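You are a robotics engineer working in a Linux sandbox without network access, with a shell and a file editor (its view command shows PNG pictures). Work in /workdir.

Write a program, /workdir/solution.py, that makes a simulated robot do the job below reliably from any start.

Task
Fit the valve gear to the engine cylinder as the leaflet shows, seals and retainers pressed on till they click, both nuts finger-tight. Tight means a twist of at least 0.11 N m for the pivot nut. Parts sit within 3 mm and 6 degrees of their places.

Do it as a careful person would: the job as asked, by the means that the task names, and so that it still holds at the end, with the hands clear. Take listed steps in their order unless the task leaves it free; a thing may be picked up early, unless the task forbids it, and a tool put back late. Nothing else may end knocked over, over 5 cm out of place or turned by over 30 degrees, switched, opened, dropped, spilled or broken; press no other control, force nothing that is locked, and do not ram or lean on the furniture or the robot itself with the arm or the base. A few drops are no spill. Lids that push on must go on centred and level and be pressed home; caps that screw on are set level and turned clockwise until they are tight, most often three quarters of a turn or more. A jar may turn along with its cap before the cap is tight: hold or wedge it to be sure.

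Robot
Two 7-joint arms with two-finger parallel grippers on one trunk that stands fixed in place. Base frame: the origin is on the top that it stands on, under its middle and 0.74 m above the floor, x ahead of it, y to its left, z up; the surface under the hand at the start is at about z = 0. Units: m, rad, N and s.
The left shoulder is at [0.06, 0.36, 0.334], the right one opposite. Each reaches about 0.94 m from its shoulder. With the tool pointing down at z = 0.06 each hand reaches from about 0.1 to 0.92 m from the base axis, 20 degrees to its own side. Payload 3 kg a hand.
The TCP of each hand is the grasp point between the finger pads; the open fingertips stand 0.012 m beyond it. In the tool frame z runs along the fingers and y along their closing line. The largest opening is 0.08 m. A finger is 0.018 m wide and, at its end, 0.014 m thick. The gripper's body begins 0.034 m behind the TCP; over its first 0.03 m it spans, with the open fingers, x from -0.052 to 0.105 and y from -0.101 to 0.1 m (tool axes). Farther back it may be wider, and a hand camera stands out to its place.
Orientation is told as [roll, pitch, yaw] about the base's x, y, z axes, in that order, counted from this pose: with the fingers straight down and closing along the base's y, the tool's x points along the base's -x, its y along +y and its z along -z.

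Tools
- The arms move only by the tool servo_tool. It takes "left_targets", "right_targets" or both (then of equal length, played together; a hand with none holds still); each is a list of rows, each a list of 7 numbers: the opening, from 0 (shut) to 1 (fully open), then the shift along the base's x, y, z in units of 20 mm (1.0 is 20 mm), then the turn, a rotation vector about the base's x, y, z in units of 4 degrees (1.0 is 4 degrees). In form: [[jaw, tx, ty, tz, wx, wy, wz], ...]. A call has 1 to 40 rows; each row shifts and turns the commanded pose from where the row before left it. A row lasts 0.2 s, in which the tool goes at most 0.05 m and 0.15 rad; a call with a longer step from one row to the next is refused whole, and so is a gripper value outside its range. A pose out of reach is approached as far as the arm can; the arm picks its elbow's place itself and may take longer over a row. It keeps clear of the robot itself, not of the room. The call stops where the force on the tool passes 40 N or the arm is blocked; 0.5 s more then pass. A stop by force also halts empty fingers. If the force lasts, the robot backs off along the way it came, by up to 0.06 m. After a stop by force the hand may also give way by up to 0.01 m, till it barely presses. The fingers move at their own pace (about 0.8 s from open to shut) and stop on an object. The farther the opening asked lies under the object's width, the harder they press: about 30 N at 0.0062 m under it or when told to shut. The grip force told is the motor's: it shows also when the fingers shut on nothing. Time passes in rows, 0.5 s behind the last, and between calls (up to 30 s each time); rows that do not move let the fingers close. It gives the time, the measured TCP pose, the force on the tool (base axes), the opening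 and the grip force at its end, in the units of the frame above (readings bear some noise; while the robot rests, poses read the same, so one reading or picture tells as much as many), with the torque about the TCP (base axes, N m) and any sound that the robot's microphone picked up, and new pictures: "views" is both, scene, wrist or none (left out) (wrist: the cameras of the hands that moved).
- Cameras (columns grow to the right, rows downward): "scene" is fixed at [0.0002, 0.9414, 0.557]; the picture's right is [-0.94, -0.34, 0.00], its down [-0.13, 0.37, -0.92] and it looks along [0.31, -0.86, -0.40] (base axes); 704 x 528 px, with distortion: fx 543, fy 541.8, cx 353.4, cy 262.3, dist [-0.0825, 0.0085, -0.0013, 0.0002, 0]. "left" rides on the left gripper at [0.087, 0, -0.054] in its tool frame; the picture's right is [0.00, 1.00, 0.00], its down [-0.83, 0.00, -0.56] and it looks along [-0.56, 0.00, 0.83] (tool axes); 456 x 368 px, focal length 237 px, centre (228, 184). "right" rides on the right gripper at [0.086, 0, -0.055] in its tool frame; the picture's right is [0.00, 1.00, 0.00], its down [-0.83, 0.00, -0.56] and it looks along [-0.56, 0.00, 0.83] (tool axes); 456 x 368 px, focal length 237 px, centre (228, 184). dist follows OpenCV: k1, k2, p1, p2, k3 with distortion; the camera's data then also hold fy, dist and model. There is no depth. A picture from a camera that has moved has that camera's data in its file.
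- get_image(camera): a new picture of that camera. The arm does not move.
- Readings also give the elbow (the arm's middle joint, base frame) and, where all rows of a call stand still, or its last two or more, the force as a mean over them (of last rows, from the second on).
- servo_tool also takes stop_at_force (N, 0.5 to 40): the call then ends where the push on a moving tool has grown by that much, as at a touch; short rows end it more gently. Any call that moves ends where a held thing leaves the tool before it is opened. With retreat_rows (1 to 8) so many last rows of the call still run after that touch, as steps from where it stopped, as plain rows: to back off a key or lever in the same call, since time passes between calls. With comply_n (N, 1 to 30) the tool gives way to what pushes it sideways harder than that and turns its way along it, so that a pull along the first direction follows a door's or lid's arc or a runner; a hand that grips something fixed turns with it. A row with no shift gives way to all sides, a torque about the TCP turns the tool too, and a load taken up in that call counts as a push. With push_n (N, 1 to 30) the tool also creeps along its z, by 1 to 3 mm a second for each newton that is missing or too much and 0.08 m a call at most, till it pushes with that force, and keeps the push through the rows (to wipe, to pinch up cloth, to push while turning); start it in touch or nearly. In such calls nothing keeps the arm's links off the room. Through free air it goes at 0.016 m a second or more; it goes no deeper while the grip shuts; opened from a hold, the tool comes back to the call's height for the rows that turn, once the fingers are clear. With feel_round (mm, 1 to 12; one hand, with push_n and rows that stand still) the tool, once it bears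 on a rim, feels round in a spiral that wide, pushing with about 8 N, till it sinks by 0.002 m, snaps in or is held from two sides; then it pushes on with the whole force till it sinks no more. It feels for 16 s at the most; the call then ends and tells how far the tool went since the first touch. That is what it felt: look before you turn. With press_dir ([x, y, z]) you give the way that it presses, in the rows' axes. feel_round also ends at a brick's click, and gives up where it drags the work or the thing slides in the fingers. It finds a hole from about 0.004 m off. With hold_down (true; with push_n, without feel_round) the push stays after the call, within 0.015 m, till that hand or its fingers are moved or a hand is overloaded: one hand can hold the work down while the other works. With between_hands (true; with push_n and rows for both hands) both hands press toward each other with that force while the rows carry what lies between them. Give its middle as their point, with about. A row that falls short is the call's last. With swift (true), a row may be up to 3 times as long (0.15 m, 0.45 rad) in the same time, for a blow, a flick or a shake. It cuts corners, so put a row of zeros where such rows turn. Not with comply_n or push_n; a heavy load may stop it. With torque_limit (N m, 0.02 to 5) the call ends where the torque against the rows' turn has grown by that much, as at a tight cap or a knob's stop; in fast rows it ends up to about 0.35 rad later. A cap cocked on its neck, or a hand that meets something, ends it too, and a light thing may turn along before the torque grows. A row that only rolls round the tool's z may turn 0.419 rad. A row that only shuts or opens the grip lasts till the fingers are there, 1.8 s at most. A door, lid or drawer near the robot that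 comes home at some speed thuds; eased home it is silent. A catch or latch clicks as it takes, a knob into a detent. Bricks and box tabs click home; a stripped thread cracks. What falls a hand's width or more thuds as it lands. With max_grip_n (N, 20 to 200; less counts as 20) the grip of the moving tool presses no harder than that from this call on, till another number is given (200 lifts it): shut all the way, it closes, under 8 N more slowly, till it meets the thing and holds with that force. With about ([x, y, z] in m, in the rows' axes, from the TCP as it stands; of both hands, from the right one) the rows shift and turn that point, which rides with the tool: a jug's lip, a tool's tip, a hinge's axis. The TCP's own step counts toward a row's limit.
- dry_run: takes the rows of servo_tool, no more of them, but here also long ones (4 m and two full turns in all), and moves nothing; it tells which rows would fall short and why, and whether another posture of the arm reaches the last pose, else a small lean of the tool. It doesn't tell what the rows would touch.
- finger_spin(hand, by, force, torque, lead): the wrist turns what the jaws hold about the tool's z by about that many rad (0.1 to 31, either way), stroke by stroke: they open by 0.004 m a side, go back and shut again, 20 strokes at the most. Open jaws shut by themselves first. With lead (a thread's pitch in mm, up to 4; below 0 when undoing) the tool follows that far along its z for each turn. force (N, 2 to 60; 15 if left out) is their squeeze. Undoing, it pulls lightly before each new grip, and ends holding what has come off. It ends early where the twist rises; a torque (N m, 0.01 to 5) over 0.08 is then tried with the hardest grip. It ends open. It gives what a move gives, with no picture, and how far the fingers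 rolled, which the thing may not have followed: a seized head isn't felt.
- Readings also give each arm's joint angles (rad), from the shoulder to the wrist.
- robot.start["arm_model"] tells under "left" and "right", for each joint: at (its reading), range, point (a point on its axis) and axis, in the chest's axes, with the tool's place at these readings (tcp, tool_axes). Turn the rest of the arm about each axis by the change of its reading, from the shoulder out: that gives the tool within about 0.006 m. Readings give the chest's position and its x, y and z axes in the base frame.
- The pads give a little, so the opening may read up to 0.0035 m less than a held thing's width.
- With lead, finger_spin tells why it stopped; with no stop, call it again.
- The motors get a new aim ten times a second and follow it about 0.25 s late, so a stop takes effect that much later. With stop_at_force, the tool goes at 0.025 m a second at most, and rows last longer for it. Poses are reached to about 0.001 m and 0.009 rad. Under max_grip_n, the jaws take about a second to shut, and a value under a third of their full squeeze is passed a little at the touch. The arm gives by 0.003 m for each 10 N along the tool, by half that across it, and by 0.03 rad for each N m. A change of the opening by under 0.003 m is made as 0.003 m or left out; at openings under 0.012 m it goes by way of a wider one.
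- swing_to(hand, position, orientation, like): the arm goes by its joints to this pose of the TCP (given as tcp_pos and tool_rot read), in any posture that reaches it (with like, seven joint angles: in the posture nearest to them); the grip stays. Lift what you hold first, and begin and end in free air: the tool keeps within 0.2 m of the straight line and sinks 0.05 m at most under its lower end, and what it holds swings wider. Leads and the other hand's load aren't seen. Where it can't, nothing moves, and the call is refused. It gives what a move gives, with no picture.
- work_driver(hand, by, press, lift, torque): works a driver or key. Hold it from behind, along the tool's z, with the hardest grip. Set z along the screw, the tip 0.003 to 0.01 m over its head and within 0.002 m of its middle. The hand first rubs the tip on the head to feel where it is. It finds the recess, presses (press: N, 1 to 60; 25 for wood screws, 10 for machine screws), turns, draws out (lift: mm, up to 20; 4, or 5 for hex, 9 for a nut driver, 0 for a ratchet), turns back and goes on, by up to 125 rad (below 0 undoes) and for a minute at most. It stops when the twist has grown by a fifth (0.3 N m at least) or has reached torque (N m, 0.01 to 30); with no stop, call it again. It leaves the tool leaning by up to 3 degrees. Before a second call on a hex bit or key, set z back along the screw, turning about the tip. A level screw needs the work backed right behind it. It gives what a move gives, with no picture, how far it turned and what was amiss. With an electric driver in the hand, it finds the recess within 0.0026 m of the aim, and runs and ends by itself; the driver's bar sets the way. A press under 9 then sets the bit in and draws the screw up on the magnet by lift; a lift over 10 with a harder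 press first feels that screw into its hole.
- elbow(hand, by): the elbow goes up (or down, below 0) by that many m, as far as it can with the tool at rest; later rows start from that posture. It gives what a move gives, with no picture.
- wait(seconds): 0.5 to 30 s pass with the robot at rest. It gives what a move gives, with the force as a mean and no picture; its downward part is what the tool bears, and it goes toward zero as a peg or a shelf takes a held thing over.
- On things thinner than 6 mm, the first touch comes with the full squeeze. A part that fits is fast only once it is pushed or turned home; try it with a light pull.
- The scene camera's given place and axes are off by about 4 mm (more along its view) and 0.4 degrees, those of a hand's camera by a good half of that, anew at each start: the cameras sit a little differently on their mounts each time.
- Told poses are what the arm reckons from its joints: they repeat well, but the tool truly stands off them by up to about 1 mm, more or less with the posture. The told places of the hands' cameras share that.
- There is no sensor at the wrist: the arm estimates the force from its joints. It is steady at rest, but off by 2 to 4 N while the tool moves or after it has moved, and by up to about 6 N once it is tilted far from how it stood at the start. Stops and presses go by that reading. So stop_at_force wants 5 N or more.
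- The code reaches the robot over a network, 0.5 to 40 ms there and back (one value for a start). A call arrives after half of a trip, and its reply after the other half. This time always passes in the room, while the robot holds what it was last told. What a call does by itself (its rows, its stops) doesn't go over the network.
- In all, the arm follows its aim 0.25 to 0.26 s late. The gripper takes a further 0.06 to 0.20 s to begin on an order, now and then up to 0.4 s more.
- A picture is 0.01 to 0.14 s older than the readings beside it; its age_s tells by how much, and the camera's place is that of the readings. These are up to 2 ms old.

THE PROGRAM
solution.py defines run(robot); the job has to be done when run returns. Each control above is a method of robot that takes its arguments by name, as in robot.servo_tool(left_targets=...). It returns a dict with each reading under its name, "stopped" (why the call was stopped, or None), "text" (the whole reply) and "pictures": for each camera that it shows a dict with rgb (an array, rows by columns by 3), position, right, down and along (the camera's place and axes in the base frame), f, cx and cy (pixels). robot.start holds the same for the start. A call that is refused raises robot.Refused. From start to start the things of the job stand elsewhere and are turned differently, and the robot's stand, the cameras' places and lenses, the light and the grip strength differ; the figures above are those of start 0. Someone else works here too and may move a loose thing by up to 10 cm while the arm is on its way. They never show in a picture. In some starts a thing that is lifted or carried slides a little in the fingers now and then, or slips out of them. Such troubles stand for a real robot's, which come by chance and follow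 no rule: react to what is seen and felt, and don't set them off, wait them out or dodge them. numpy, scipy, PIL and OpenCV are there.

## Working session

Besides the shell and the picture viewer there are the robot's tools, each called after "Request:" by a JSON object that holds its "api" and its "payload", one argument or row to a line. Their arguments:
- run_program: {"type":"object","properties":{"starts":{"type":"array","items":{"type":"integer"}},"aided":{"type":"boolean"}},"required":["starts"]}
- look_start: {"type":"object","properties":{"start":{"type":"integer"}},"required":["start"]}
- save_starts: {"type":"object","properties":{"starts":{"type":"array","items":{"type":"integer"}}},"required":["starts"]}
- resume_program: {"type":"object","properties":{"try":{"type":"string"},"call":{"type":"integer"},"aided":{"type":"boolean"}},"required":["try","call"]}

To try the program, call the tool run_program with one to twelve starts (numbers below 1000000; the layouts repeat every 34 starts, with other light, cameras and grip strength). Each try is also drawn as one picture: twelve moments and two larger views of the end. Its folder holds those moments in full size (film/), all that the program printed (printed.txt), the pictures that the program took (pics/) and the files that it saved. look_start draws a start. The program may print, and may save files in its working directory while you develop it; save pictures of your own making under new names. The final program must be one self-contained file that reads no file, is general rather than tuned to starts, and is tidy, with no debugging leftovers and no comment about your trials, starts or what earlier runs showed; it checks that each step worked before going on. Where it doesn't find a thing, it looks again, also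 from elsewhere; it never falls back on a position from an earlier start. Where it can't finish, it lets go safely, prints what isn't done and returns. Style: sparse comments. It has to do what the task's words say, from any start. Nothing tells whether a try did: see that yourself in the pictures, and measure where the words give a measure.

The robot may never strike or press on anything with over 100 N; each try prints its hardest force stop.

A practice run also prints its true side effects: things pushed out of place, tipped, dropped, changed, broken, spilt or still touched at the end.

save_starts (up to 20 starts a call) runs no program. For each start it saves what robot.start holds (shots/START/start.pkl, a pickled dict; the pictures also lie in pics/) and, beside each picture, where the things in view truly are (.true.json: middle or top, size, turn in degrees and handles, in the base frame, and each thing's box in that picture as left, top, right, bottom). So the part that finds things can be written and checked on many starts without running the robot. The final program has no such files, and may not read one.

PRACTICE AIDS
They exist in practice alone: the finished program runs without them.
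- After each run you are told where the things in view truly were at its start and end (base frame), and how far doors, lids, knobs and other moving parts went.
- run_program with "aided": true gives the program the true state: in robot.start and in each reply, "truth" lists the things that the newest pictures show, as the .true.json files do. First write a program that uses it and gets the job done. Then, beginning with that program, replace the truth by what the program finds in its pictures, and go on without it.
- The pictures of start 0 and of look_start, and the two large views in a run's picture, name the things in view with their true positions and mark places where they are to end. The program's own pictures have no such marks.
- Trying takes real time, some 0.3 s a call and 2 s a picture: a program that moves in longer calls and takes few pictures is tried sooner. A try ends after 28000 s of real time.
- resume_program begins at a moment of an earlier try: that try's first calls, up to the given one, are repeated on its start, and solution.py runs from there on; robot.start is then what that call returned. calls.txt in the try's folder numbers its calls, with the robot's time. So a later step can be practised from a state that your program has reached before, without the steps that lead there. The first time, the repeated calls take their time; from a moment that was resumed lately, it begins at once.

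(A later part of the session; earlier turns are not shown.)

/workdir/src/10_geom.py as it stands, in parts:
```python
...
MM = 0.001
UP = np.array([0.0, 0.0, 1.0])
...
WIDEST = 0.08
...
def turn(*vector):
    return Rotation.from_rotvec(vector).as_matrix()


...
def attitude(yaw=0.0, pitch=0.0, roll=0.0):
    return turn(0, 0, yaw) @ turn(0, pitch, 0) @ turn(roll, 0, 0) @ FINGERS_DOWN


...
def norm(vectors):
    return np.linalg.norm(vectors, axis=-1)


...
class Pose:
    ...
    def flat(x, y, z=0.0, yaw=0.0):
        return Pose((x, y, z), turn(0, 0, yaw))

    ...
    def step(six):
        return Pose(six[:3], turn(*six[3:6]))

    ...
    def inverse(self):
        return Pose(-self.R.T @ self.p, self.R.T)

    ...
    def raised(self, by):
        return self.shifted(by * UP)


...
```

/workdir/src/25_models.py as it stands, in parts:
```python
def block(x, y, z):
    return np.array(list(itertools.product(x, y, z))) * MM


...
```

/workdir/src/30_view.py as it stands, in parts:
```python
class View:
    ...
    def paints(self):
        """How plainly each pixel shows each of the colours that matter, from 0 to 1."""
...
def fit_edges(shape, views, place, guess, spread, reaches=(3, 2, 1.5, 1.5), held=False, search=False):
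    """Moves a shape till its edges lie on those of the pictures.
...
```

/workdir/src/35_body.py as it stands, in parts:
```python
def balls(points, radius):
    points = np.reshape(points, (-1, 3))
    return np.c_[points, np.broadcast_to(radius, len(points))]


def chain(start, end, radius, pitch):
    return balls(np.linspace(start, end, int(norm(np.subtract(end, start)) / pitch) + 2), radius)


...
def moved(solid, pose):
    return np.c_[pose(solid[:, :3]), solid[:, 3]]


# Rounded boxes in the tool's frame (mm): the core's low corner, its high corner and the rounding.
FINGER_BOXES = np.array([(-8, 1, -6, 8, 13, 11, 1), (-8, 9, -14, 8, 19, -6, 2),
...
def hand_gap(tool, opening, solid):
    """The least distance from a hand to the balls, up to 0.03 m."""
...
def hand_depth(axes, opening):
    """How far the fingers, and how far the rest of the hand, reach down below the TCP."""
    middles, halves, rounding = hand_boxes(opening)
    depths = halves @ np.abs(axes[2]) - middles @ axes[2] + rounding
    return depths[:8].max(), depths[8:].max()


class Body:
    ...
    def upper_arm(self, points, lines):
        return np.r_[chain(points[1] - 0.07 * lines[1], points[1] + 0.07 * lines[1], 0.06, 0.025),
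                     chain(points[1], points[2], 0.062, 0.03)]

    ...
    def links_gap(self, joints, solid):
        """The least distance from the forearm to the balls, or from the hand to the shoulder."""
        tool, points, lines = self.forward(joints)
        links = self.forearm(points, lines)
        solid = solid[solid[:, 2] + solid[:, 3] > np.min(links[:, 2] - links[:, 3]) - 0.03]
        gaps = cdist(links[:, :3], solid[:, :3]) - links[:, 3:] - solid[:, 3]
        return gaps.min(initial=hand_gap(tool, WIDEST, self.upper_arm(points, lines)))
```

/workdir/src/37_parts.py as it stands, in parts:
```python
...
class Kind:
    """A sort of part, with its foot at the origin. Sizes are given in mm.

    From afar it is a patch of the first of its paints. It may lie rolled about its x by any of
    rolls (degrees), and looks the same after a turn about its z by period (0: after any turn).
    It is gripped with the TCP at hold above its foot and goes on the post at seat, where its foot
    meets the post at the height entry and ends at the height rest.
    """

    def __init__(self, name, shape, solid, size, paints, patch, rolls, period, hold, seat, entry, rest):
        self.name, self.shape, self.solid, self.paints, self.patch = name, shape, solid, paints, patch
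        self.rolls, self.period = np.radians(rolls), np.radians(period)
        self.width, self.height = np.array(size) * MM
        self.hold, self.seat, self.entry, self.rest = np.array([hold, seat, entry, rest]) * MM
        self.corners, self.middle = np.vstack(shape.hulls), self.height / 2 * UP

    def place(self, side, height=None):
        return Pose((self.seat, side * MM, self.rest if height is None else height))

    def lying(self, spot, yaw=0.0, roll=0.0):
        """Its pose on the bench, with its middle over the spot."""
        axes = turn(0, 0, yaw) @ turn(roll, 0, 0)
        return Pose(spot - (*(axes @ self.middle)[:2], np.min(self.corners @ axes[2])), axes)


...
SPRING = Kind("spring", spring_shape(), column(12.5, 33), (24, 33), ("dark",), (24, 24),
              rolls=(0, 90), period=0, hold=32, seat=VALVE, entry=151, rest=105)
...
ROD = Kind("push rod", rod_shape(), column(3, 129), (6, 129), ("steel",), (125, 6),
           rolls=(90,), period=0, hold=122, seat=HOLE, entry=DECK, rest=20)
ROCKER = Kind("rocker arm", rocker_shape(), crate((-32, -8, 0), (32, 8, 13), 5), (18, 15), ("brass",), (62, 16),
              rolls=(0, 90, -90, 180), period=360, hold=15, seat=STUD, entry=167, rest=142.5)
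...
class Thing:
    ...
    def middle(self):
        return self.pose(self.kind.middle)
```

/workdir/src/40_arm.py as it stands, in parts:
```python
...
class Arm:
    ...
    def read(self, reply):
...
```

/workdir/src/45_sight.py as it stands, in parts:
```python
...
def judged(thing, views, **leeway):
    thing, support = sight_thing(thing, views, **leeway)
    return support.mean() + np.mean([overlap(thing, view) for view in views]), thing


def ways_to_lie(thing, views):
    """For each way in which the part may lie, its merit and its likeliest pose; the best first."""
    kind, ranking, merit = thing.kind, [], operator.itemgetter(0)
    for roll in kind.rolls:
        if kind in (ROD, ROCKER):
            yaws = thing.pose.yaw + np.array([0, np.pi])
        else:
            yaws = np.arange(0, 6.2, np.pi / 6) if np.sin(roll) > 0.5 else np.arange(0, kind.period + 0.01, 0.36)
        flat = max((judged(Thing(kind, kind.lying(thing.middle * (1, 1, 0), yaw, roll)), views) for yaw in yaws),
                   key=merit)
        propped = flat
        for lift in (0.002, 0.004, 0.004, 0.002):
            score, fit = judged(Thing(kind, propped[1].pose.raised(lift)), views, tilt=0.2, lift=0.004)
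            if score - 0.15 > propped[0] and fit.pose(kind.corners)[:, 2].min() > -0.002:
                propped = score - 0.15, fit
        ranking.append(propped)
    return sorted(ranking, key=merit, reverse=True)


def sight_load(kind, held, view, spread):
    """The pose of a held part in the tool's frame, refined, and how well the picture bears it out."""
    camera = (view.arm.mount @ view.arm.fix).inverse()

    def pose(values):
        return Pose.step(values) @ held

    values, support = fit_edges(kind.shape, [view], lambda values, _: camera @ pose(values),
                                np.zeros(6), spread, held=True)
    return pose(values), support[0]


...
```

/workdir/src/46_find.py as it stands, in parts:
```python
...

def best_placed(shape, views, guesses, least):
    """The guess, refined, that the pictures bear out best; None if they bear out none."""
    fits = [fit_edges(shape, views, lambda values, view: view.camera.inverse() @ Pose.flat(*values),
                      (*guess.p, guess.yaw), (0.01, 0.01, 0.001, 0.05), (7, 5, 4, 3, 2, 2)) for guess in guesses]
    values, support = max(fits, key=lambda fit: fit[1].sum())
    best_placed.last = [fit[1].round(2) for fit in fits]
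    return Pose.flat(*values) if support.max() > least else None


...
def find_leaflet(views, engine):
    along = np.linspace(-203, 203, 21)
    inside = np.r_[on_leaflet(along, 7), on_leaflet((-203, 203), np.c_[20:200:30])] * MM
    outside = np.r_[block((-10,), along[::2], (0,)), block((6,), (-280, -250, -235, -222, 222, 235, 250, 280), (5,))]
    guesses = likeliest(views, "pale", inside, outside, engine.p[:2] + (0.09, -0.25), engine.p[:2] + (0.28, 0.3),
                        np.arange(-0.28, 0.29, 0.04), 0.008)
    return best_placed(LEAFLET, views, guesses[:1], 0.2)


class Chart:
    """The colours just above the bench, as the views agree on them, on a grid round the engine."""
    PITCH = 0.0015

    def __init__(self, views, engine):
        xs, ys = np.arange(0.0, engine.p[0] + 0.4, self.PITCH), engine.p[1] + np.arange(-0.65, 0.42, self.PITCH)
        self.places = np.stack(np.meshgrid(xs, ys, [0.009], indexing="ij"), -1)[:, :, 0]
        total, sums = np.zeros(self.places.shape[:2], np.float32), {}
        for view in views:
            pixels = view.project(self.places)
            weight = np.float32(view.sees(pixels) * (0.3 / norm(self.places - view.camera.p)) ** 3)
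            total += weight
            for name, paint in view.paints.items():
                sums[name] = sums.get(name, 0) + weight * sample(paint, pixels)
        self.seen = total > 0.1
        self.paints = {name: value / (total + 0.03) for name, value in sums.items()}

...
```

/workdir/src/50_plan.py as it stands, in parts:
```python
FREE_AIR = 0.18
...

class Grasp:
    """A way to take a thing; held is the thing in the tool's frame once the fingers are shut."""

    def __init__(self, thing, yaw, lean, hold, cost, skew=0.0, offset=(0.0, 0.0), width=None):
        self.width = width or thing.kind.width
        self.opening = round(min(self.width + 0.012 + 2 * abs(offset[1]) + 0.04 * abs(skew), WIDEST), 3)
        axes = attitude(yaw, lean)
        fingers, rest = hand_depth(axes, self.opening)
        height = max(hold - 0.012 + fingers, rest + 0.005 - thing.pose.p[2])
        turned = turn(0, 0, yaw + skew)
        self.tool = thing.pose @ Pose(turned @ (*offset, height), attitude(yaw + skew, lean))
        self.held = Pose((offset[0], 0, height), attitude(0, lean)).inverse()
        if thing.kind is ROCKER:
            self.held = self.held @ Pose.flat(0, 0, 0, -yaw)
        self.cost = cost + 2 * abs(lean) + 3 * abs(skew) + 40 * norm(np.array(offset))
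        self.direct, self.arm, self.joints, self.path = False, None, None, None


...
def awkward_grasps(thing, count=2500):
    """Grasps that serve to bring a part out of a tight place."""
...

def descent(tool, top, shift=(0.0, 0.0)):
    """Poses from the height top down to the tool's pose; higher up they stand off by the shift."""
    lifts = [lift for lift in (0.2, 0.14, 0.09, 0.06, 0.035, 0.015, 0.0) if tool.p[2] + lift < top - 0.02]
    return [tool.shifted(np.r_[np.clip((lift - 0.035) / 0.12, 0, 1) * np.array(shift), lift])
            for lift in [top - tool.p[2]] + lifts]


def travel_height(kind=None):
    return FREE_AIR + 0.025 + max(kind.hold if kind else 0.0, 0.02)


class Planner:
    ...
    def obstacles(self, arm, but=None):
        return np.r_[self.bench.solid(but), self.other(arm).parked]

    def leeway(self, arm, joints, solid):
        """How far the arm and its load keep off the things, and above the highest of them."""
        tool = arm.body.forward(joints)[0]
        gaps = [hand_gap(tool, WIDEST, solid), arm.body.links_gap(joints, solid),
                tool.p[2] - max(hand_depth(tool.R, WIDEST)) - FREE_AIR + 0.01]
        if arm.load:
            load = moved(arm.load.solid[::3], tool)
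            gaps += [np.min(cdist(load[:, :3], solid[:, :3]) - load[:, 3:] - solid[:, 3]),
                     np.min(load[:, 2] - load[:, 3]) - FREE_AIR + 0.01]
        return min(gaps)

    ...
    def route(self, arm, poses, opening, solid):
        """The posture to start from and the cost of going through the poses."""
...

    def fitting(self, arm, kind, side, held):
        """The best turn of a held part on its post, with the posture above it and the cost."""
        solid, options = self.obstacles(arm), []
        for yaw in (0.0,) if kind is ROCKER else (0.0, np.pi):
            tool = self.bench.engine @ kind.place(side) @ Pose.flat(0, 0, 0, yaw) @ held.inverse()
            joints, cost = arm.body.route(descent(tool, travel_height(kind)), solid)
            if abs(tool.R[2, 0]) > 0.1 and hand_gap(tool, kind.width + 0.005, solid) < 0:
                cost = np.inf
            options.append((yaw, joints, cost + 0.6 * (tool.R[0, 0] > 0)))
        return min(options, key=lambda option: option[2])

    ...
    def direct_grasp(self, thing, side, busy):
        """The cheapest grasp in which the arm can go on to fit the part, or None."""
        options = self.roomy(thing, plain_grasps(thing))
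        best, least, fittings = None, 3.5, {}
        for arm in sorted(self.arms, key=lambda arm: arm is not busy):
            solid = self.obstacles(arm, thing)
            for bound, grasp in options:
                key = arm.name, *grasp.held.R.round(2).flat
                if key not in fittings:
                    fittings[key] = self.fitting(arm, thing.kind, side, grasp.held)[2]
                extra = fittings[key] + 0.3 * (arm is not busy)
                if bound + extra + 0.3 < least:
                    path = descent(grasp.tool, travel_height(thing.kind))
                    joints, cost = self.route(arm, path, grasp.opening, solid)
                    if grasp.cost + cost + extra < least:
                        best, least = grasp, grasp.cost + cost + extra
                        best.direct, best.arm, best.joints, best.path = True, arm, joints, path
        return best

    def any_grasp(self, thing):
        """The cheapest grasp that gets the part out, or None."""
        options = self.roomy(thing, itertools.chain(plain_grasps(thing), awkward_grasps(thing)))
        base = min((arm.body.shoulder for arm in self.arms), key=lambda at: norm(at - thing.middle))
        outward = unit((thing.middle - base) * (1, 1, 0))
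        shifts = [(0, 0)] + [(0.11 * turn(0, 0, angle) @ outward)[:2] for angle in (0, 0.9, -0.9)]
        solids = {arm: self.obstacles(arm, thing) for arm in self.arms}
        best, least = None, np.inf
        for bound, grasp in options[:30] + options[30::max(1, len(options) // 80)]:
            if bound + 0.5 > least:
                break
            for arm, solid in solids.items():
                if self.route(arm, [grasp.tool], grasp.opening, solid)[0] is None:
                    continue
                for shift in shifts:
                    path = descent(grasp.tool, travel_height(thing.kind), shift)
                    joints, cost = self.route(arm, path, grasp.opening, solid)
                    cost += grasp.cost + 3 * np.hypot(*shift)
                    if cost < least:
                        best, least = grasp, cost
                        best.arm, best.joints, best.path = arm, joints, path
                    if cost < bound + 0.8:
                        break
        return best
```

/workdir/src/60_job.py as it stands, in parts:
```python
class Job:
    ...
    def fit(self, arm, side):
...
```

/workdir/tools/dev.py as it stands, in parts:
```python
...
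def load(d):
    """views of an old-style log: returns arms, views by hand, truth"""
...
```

```bash
cd /workdir && python3 - <<'E'
import pickle,glob,numpy as np
for d in ('017_start2','018_start1'):
    st,log=pickle.load(open(f'/workdir/runs/{d}/rec.pkl','rb'))
    for n,k,o in log:
        if n=='finger_spin': print({a:b for a,b in o.items() if a not in('text','pictures','truth') and not a.startswith(('left','right','chest'))},o[k['hand']+'_tcp_pos'][2],o[k['hand']+'_wrist_torque'],o[k['hand']+'_grip_width'])
for d in sorted(glob.glob('/workdir/runs/01[5-9]*')):
    try: st,log=pickle.load(open(d+'/rec.pkl','rb'))
    except: continue
    for i,(n,k,o) in enumerate(log):
        if 'left the tool' in (o.get('stopped') or ''):
            h=k.get('hand') or [x for x in k if 'targets' in x][0][:-8]; p=[q[2] for q in log[:i] if h+'_tcp_pos' in q[2]][-1]
            print(d[-12:],i,n,np.round(p[h+'_tcp_pos'],3),'->',np.round(o[h+'_tcp_pos'],3),'dt',round(o['t']-p['t'],1),p[h+'_grip_width'],o[h+'_grip_width'],o.get('heard'),o['stopped'][:90])
E
```

```text
{'stopped': None, 't': 516.2, 'fingers rolled': 19.897, 'strokes': 7} 0.1764 [0.13, 0.12, 0.05] 0.0255
{'stopped': 'the twist at the wrist rose to the torque asked for', 't': 592.7, 'fingers rolled': 16.93, 'strokes': 8} 0.1726 [0.22, 0.08, 0.01] 0.0255
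{'stopped': None, 't': 697.5, 'fingers rolled': 19.548, 'strokes': 7} 0.1767 [-0.08, 0.05, -0.04] 0.0255
{'stopped': None, 't': 757.0, 'fingers rolled': 15.708, 'strokes': 6} 0.1732 [0.09, -0.04, -0.07] 0.0255
{'stopped': 'the twist at the wrist rose to the torque asked for', 't': 779.9, 'fingers rolled': 1.518, 'strokes': 3} 0.1727 [0.2, 0.04, -0.13] 0.0255
{'stopped': None, 't': 493.0, 'fingers rolled': 19.548, 'strokes': 7} 0.1788 [0.02, -0.01, -0.08] 0.0256
{'stopped': 'the twist at the wrist rose to the torque asked for', 't': 568.5, 'fingers rolled': 17.104, 'strokes': 8} 0.1743 [0.04, -0.14, -0.12] 0.0256
{'stopped': None, 't': 657.5, 'fingers rolled': 13.265, 'strokes': 7} 0.1838 [0.01, -0.02, -0.07] 0.0253
{'stopped': None, 't': 726.5, 'fingers rolled': 18.675, 'strokes': 7} 0.1795 [-0.06, 0.02, -0.11] 0.0253
{'stopped': 'the twist at the wrist rose to the torque asked for', 't': 761.0, 'fingers rolled': 5.445, 'strokes': 4} 0.1773 [-0.02, 0.05, -0.13] 0.0256
/018_start12 170 servo_tool [0.515 0.03  0.014] -> [0.515 0.031 0.114] dt 1.2 0.0236 0.0 None stopped in row 4 (right hand): the held thing left the tool; the commanded pose is now the
s/018_start6 245 swing_to [0.386 0.226 0.28 ] -> [0.387 0.21  0.283] dt 1.1 0.024 0.0 thud stopped (right hand): the held thing left the tool; the commanded pose is now the measured
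```

```bash
cd /workdir && python3 - <<'E'
p='src/45_sight.py'; s=open(p).read()
a=s.index('        propped = flat'); b=s.index('    return sorted(ranking')
s=s[:a]+'''        options = [flat]
        for pitch in (-0.5, -0.2, 0, 0.2, 0.5):
            guess = kind.lying(flat[1].middle * (1, 1, 0), flat[1].pose.yaw, roll, pitch).raised(0.002)
            score, propped = judged(Thing(kind, guess), views, tilt=0.15, lift=0.003)
            if propped.lowest > -0.002 and propped.pose.R[:, 2] @ flat[1].pose.R[:, 2] < 0.99:
                options.append((score - 0.15, propped))
        ranking.append(max(options, key=merit))
'''+s[b:]
s=s.replace('''def sight_load(kind, held, view, spread):
    """The pose of a held part in the tool's frame, refined, and how well the picture bears it out."""
    camera = (view.arm.mount @ view.arm.fix).inverse()

    def pose(values):
        return Pose.step(values) @ held

    values, support = fit_edges(kind.shape, [view], lambda values, _: camera @ pose(values),
                                np.zeros(6), spread, held=True)
    return pose(values), support[0]
''','''def sight_load(load, view):
    """The held part with its pose refined, and how well the picture bears that out.

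    It is taken to sit as it did, unless the picture plainly shows that it has slid or tilted.
    """
    camera, fits = (view.arm.mount @ view.arm.fix).inverse(), []
    pivot = Pose((load.pose.p[0], 0, 0.006))

    def pose(values):
        return pivot @ Pose.step(values) @ pivot.inverse() @ load.pose

    for spread, search in ((7e-4, 5e-4, 2e-4, 0.003, 0.005, 0.02), False), ((0.002, 5e-4, 0.002, 0.003, 0.08, 0.02), True):
        values, support = fit_edges(load.kind.shape, [view], lambda values, _: camera @ pose(values),
                                    np.zeros(6), spread, (5, 3, 2, 1.5, 1.5), True, search)
        fits.append((Thing(load.kind, pose(values)), support[0]))
    sight_load.last = fits
    return fits[int(fits[1][1] > fits[0][1] + 0.12)]
''')
open(p,'w').write(s)

p='src/37_parts.py'; s=open(p).read()
s=s.replace('''    def lying(self, spot, yaw=0.0, roll=0.0):
        """Its pose on the bench, with its middle over the spot."""
        axes = turn(0, 0, yaw) @ turn(roll, 0, 0)
        return Pose(spot - (*(axes @ self.middle)[:2], np.min(self.corners @ axes[2])), axes)
''','''    def standing(self, spot, axes):
        """Its pose on the bench with these axes and its middle over the spot."""
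        return Pose(spot - (*(axes @ self.middle)[:2], np.min(self.corners @ axes[2])), axes)

    def lying(self, spot, yaw=0.0, roll=0.0, pitch=0.0):
        return self.standing(spot, turn(0, 0, yaw) @ turn(0, pitch, 0) @ turn(roll, 0, 0))

    def squared(self, held):
        """Of the poses in the hand that look alike, the one nearest to that of a plain grasp."""
        if self in (SPRING, ROD) and held.R[2, 2] > 0:
            held = held @ Pose(self.height * UP, turn(np.pi, 0, 0))
        angle = np.arctan2(-held.R[1, 0], held.R[1, 1])
        return held @ Pose.flat(0, 0, 0, round(angle / self.period) * self.period if self.period else angle)
''')
s=s.replace('''        return self.pose(self.kind.middle)''','''        return self.pose(self.kind.middle)

    @property
    def lowest(self):
        return self.pose(self.kind.corners)[:, 2].min()

    @property
    def upright(self):
        return self.pose.R[2, 2] > 0.99''')
open(p,'w').write(s)

p='src/46_find.py'; s=open(p).read()
s=s.replace("    best_placed.last = [fit[1].round(2) for fit in fits]\n","")
s=s.replace("def best_placed(shape, views, guesses, least):","def best_placed(shape, views, guesses):").replace("support.max() > least","support.max() > 0.35").replace(", 0.25)\n",")\n").replace("guesses[:1], 0.2)","guesses[:1])")
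s=s.replace('''on a grid round the engine."""
    PITCH = 0.0015

    def __init__(self, views, engine):
        xs, ys = np.arange(0.0, engine.p[0] + 0.4, self.PITCH), engine.p[1] + np.arange(-0.65, 0.42, self.PITCH)
''','''between two corners."""
    PITCH = 0.0015

    def __init__(self, views, low, high):
        xs, ys = (np.arange(a, b, self.PITCH) for a, b in zip(low, high))
''')
s=s.replace("        self.seen = total > 0.1\n","")
s+='''
    def clutter(self, known):
        """Balls over what is neither wood nor one of the known things; wide patches count as tall."""
        foreign = ndimage.binary_opening(self.paints["any"] > 0.7, iterations=2)
        cells = np.argwhere(foreign)
        for thing in known:
            near = cdist(self.places[foreign], thing.solid[:, :3]).min(1, initial=1) < 0.03
            foreign[tuple(cells[near].T)] = False
            cells = cells[~near]
        labels, count = ndimage.label(ndimage.binary_dilation(foreign, iterations=5))
        pieces = [np.zeros((0, 4))]
        for label in range(1, count + 1):
            points = self.places[::4, ::4][(foreign & (labels == label))[::4, ::4]]
            tall = len(points) and np.ptp(points, axis=0).max() > 0.07
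            pieces += [balls(points + lift * UP, 0.005) for lift in ((0, 0.03, 0.06, 0.095) if tall else (0, 0.012))]
        return np.vstack(pieces)
'''
open(p,'w').write(s)

p='src/50_plan.py'; s=open(p).read()
a=s.index('class Grasp'); b=s.index('def descent')
s=s[:a]+'''LEANS = -0.55, 0.9


def setting_lean(load):
    """The hand's lean at which the held part is best set down, and how far off its rest it is then."""
    sine, _, cosine = load.pose.R[:, 2] * (1, 1, -1)
    wanted = np.arctan2(sine, cosine)
    if load.kind is ROD:
        wanted -= np.copysign(np.pi / 2, wanted + 0.2)
    lean = np.clip(wanted, *LEANS)
    rise = (attitude(0, lean) @ load.pose.R)[2, 2]
    return lean, np.arcsin(min(abs(rise), 1)) if load.kind is ROD else np.arccos(np.clip(rise, -1, 1))


class Grasp:
    """A way to take a thing; load is the thing in the tool's frame once the fingers are shut.

    The hand may stand turned by skew and shifted across its fingers, which then draw the thing in.
    """

    def __init__(self, thing, tcp, yaw, lean, skew=0.0, across=0.0):
        kind, axes = thing.kind, attitude(yaw, lean)
        self.width = np.ptp(thing.pose(kind.corners) @ axes[:, 1])
        self.opening = round(min(self.width + 0.013 + 2 * abs(across) + 0.04 * abs(skew), WIDEST), 3)
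        fingers, rest = hand_depth(axes, self.opening)
        tcp = tcp + UP * max(0.0, thing.lowest + max(fingers + 0.001, rest + 0.004) - tcp[2])
        self.load = Thing(kind, kind.squared(Pose(tcp, axes).inverse() @ thing.pose))
        self.tool = Pose(tcp + turn(0, 0, yaw + skew)[:, 1] * across, attitude(yaw + skew, lean))
        self.cost = 3 * abs(skew) + 40 * abs(across) + (2 * abs(lean) if thing.upright else 0.0)
        self.direct, self.arm, self.joints, self.path = False, None, None, None


def plain_grasps(thing):
    """Grasps in which the part can be fitted."""
    kind = thing.kind
    if thing.upright:
        period = np.pi if kind is ROCKER else kind.period or np.pi / 12
        for yaw, lean in itertools.product(np.arange(0, 6.28, period), (0, 0.25, -0.3, 0.5) if kind is ROD else (0,)):
            yield Grasp(thing, thing.pose(kind.hold * UP), thing.pose.yaw + yaw, lean)
    elif kind is ROD:
        for way, lean in itertools.product((1, -1), (0.9, 0.8)):
            along = way * thing.pose.R[:, 2]
            yield Grasp(thing, thing.middle - 0.06 * along, np.arctan2(-along[1], -along[0]), lean)


def other_grasps(thing, count=3000):
    """Grasps that serve to set a part upright, or to bring it out of a tight place."""
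    kind, chance, up = thing.kind, np.random.default_rng(1), thing.pose.R[:, 2]
    tipped = kind is not ROCKER and abs(up[2]) < 0.99
    heading = np.arctan2(up[1], up[0]) if tipped else thing.pose.yaw
    for _ in range(count):
        along, across, skew = chance.uniform(-1, 1, 3) * (chance.random(3) < 0.55)
        lean, quarters = np.clip(chance.uniform(-0.7, 1.1), *LEANS), chance.integers(4)
        if kind is ROD and quarters % 2:
            continue
        if kind is ROCKER or tipped:
            yaw, skew = heading + quarters * np.pi / 2, skew * (0.15 if quarters % 2 else 0.5 * (kind is ROCKER))
        else:
            yaw, skew = chance.uniform(0, 2 * np.pi), 0.0
        along *= 0.022 if kind in (ROCKER, ROD) and quarters % 2 == 0 else 0.004
        axes = attitude(yaw, lean)
        spare = max(WIDEST - 0.014 - np.ptp(thing.pose(kind.corners) @ axes[:, 1]) - 0.04 * abs(skew), 0)
        tcp = thing.pose(kind.waist) - 0.006 * axes[:, 2] + along * turn(0, 0, yaw)[:, 0]
        grasp = Grasp(thing, tcp, yaw, lean, skew, across * spare / 2)
        grasp.cost += 40 * abs(along) + 5 * max(setting_lean(grasp.load)[1] - 0.15, 0)
        yield grasp


'''+s[b:]
s=s.replace('''    def fitting(self, arm, kind, side, held):
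        """The best turn of a held part on its post, with the posture above it and the cost."""
        solid, options = self.obstacles(arm), []
''','''    def fitting(self, arm, load, side):
        """The best turn of a held part on its post, with the posture above it and the cost."""
        kind, held, solid, options = load.kind, load.pose, self.obstacles(arm), []
''')
s=s.replace("key = arm.name, *grasp.held.R.round(2).flat","key = arm.name, *grasp.load.pose.R.round(2).flat").replace("self.fitting(arm, thing.kind, side, grasp.held)[2]","self.fitting(arm, grasp.load, side)[2]")
s=s.replace("itertools.chain(plain_grasps(thing), awkward_grasps(thing))","other_grasps(thing)").replace('"""The cheapest grasp that gets the part out, or None."""','"""The cheapest grasp from which the part can be set down better, or None."""')
s=s.replace("best, least = None, np.inf\n        for bound, grasp in options[:30]","best, least = None, np.inf\n        for bound, grasp in options[:30]")
s+='''
    def staging(self, arm, side):
        """Where to set the held part down for a better grasp: the path, its posture and the part there."""
        load, kind, solid = arm.load, arm.load.kind, self.obstacles(arm)
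        things = np.r_[solid[solid[:, 3] < 1], arm.body.stand]
        low = things[things[:, 2] - things[:, 3] < 0.04]
        tall = things[(things[:, 2] + things[:, 3] > 0.045) & (things[:, 2] < 0.2)]
        spots = self.bench.engine(block(range(-200, 141, 20), range(-340, 301, 20), (0,)))
        room = np.minimum(*[np.min(cdist(spots[:, :2], some[:, :2]) - some[:, 3], 1) / wanted
                            for some, wanted in ((low, 0.04 + kind.patch[0] * MM / 2), (tall, 0.13))])
        reach = np.min([norm((spots - each.body.shoulder)[:, :2]) for each in self.arms], 0)
        merit = np.minimum(room, 1.1) - 0.3 * norm(spots - arm.pose.p) - 5 * np.maximum(0.33 - reach, 0)
        lean, options = setting_lean(load)[0], []
        for share, spot in itertools.product((1, 0.75, 0.4), spots[np.argsort(-merit)[:60:3]]):
            outward = spot - arm.body.shoulder
            for yaw in np.arctan2(outward[1], outward[0]) + np.array([0, 0.8, -0.8, 1.57, -1.57, 2.4, -2.4, np.pi]):
                axes = attitude(yaw, share * lean)
                tool = kind.standing(spot, axes @ load.pose.R) @ load.pose.inverse()
                fingers, rest = hand_depth(axes, arm.opening + 0.012)
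                tool = tool.raised(max(0.0, spot[2] + max(fingers, rest + 0.003) - tool.p[2]))
                path = descent(tool, travel_height(kind))
                joints, cost = self.route(arm, path, arm.opening + 0.012, solid)
                if cost > 0.8 or gap_between(moved(load.solid, tool), low) < 0.015:
                    continue
                thing = Thing(kind, kind.fallen(spot, tool.R @ load.pose.R))
                options.append((path, joints, thing))
                if len(options) > 20 or not (thing.upright or kind is ROD) or self.direct_grasp(thing, side, arm):
                    return options[0 if len(options) > 20 else -1]
        return options[0] if options else None
'''
s=s.replace('''            gaps += [np.min(cdist(load[:, :3], solid[:, :3]) - load[:, 3:] - solid[:, 3]),
                     np.min(load[:, 2] - load[:, 3]) - FREE_AIR + 0.01]''','''            gaps += [gap_between(load, solid), np.min(load[:, 2] - load[:, 3]) - FREE_AIR + 0.01]''')
open(p,'w').write(s)

p='src/35_body.py'; s=open(p).read()
s=s.replace('''# Rounded boxes in''','''def gap_between(some, others):
    return np.min(cdist(some[:, :3], others[:, :3]) - some[:, 3:] - others[:, 3], initial=1.0)


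# Rounded boxes in''')
s=s.replace('''        gaps = cdist(links[:, :3], solid[:, :3]) - links[:, 3:] - solid[:, 3]
        return gaps.min(initial=hand_gap(tool, WIDEST, self.upper_arm(points, lines)))''','''        return min(gap_between(links, solid), hand_gap(tool, WIDEST, self.upper_arm(points, lines)))''')
open(p,'w').write(s)

p='src/37_parts.py'; s=open(p).read()
s=s.replace('''    def squared(self''','''    def fallen(self, spot, axes):
        """The pose that it should come to rest in when let go with these axes."""
        if axes[2, 2] > 0.85 and self is not ROD:
            return self.lying(spot, Pose(spot, axes).yaw)
        return self.lying(spot, np.arctan2(axes[0, 2], -axes[1, 2]), np.pi / 2)

    def squared(self''')
s=s.replace("rolls, period, hold, seat","rolls, period, waist, hold, seat").replace("self.corners, self.middle = np.vstack(shape.hulls), self.height / 2 * UP","self.corners, self.middle, self.waist = np.vstack(shape.hulls), self.height / 2 * UP, waist * MM * UP")
for h,w in((13,3.5),(32,17),(14,6.8),(122,64.5),(15,9),(21,10)): s=s.replace(f", hold={h},",f", waist={w}, hold={h},")
s=s.replace("It is gripped with the TCP at hold above its foot and goes on the post at seat, where its foot\n    meets the post at the height entry and ends at the height rest.","It is widest at the height waist, and is fitted with the TCP at hold above its foot. It goes on\n    the post at seat, where its foot meets the post at the height entry and ends at the height rest.")
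open(p,'w').write(s)
E
OMP_NUM_THREADS=1 python3 /tmp/s12.py | head -10
```

```text
spring 0 [(0, 0, 1.65), (90, 89, 0.81)] [-0.09 -0.43 -0.99] 0.3
rocker arm 32 [(-4, 24, 1.29), (180, 180, 1.25), (-90, 90, 0.84), (90, 89, 0.77)] [ 0.48  0.13 -3.31] 0.4
spring 90 [(90, 89, 1.08), (0, 0, 0.81)] [ 1.62  0.5  -0.57] 0.3
rocker arm 0 [(0, 0, 1.51), (-180, 180, 1.21), (-90, 89, 0.88), (90, 89, 0.76)] [2.06 0.73 0.53] 0.4
seal 90 [(90, 89, 1.41), (-180, 179, 0.8), (0, 0, 0.65)] [0.97 0.6  0.36] 0.4
retainer 0 [(0, 0, 1.51), (179, 170, 1.13), (90, 89, 0.81)] [-0.51  0.16 -0.81] 0.5
nut 90 [(90, 90, 1.07), (0, 0, 0.97), (-180, 179, 0.88)] [-0.31 -0.29  0.03] 0.4
seal 0 [(0, 0, 1.56), (90, 90, 0.93), (180, 180, 0.74)] [ 0.25 -0.23 -0.78] 0.4
retainer 90 [(90, 89, 1.05), (-180, 180, 0.51), (0, 0, 0.41)] [-0.31  0.46 -0.2 ] 0.5
nut 0 [(0, 0, 1.31), (180, 180, 1.11), (90, 89, 0.95)] [ 1.24  0.15 -0.53] 0.4
```

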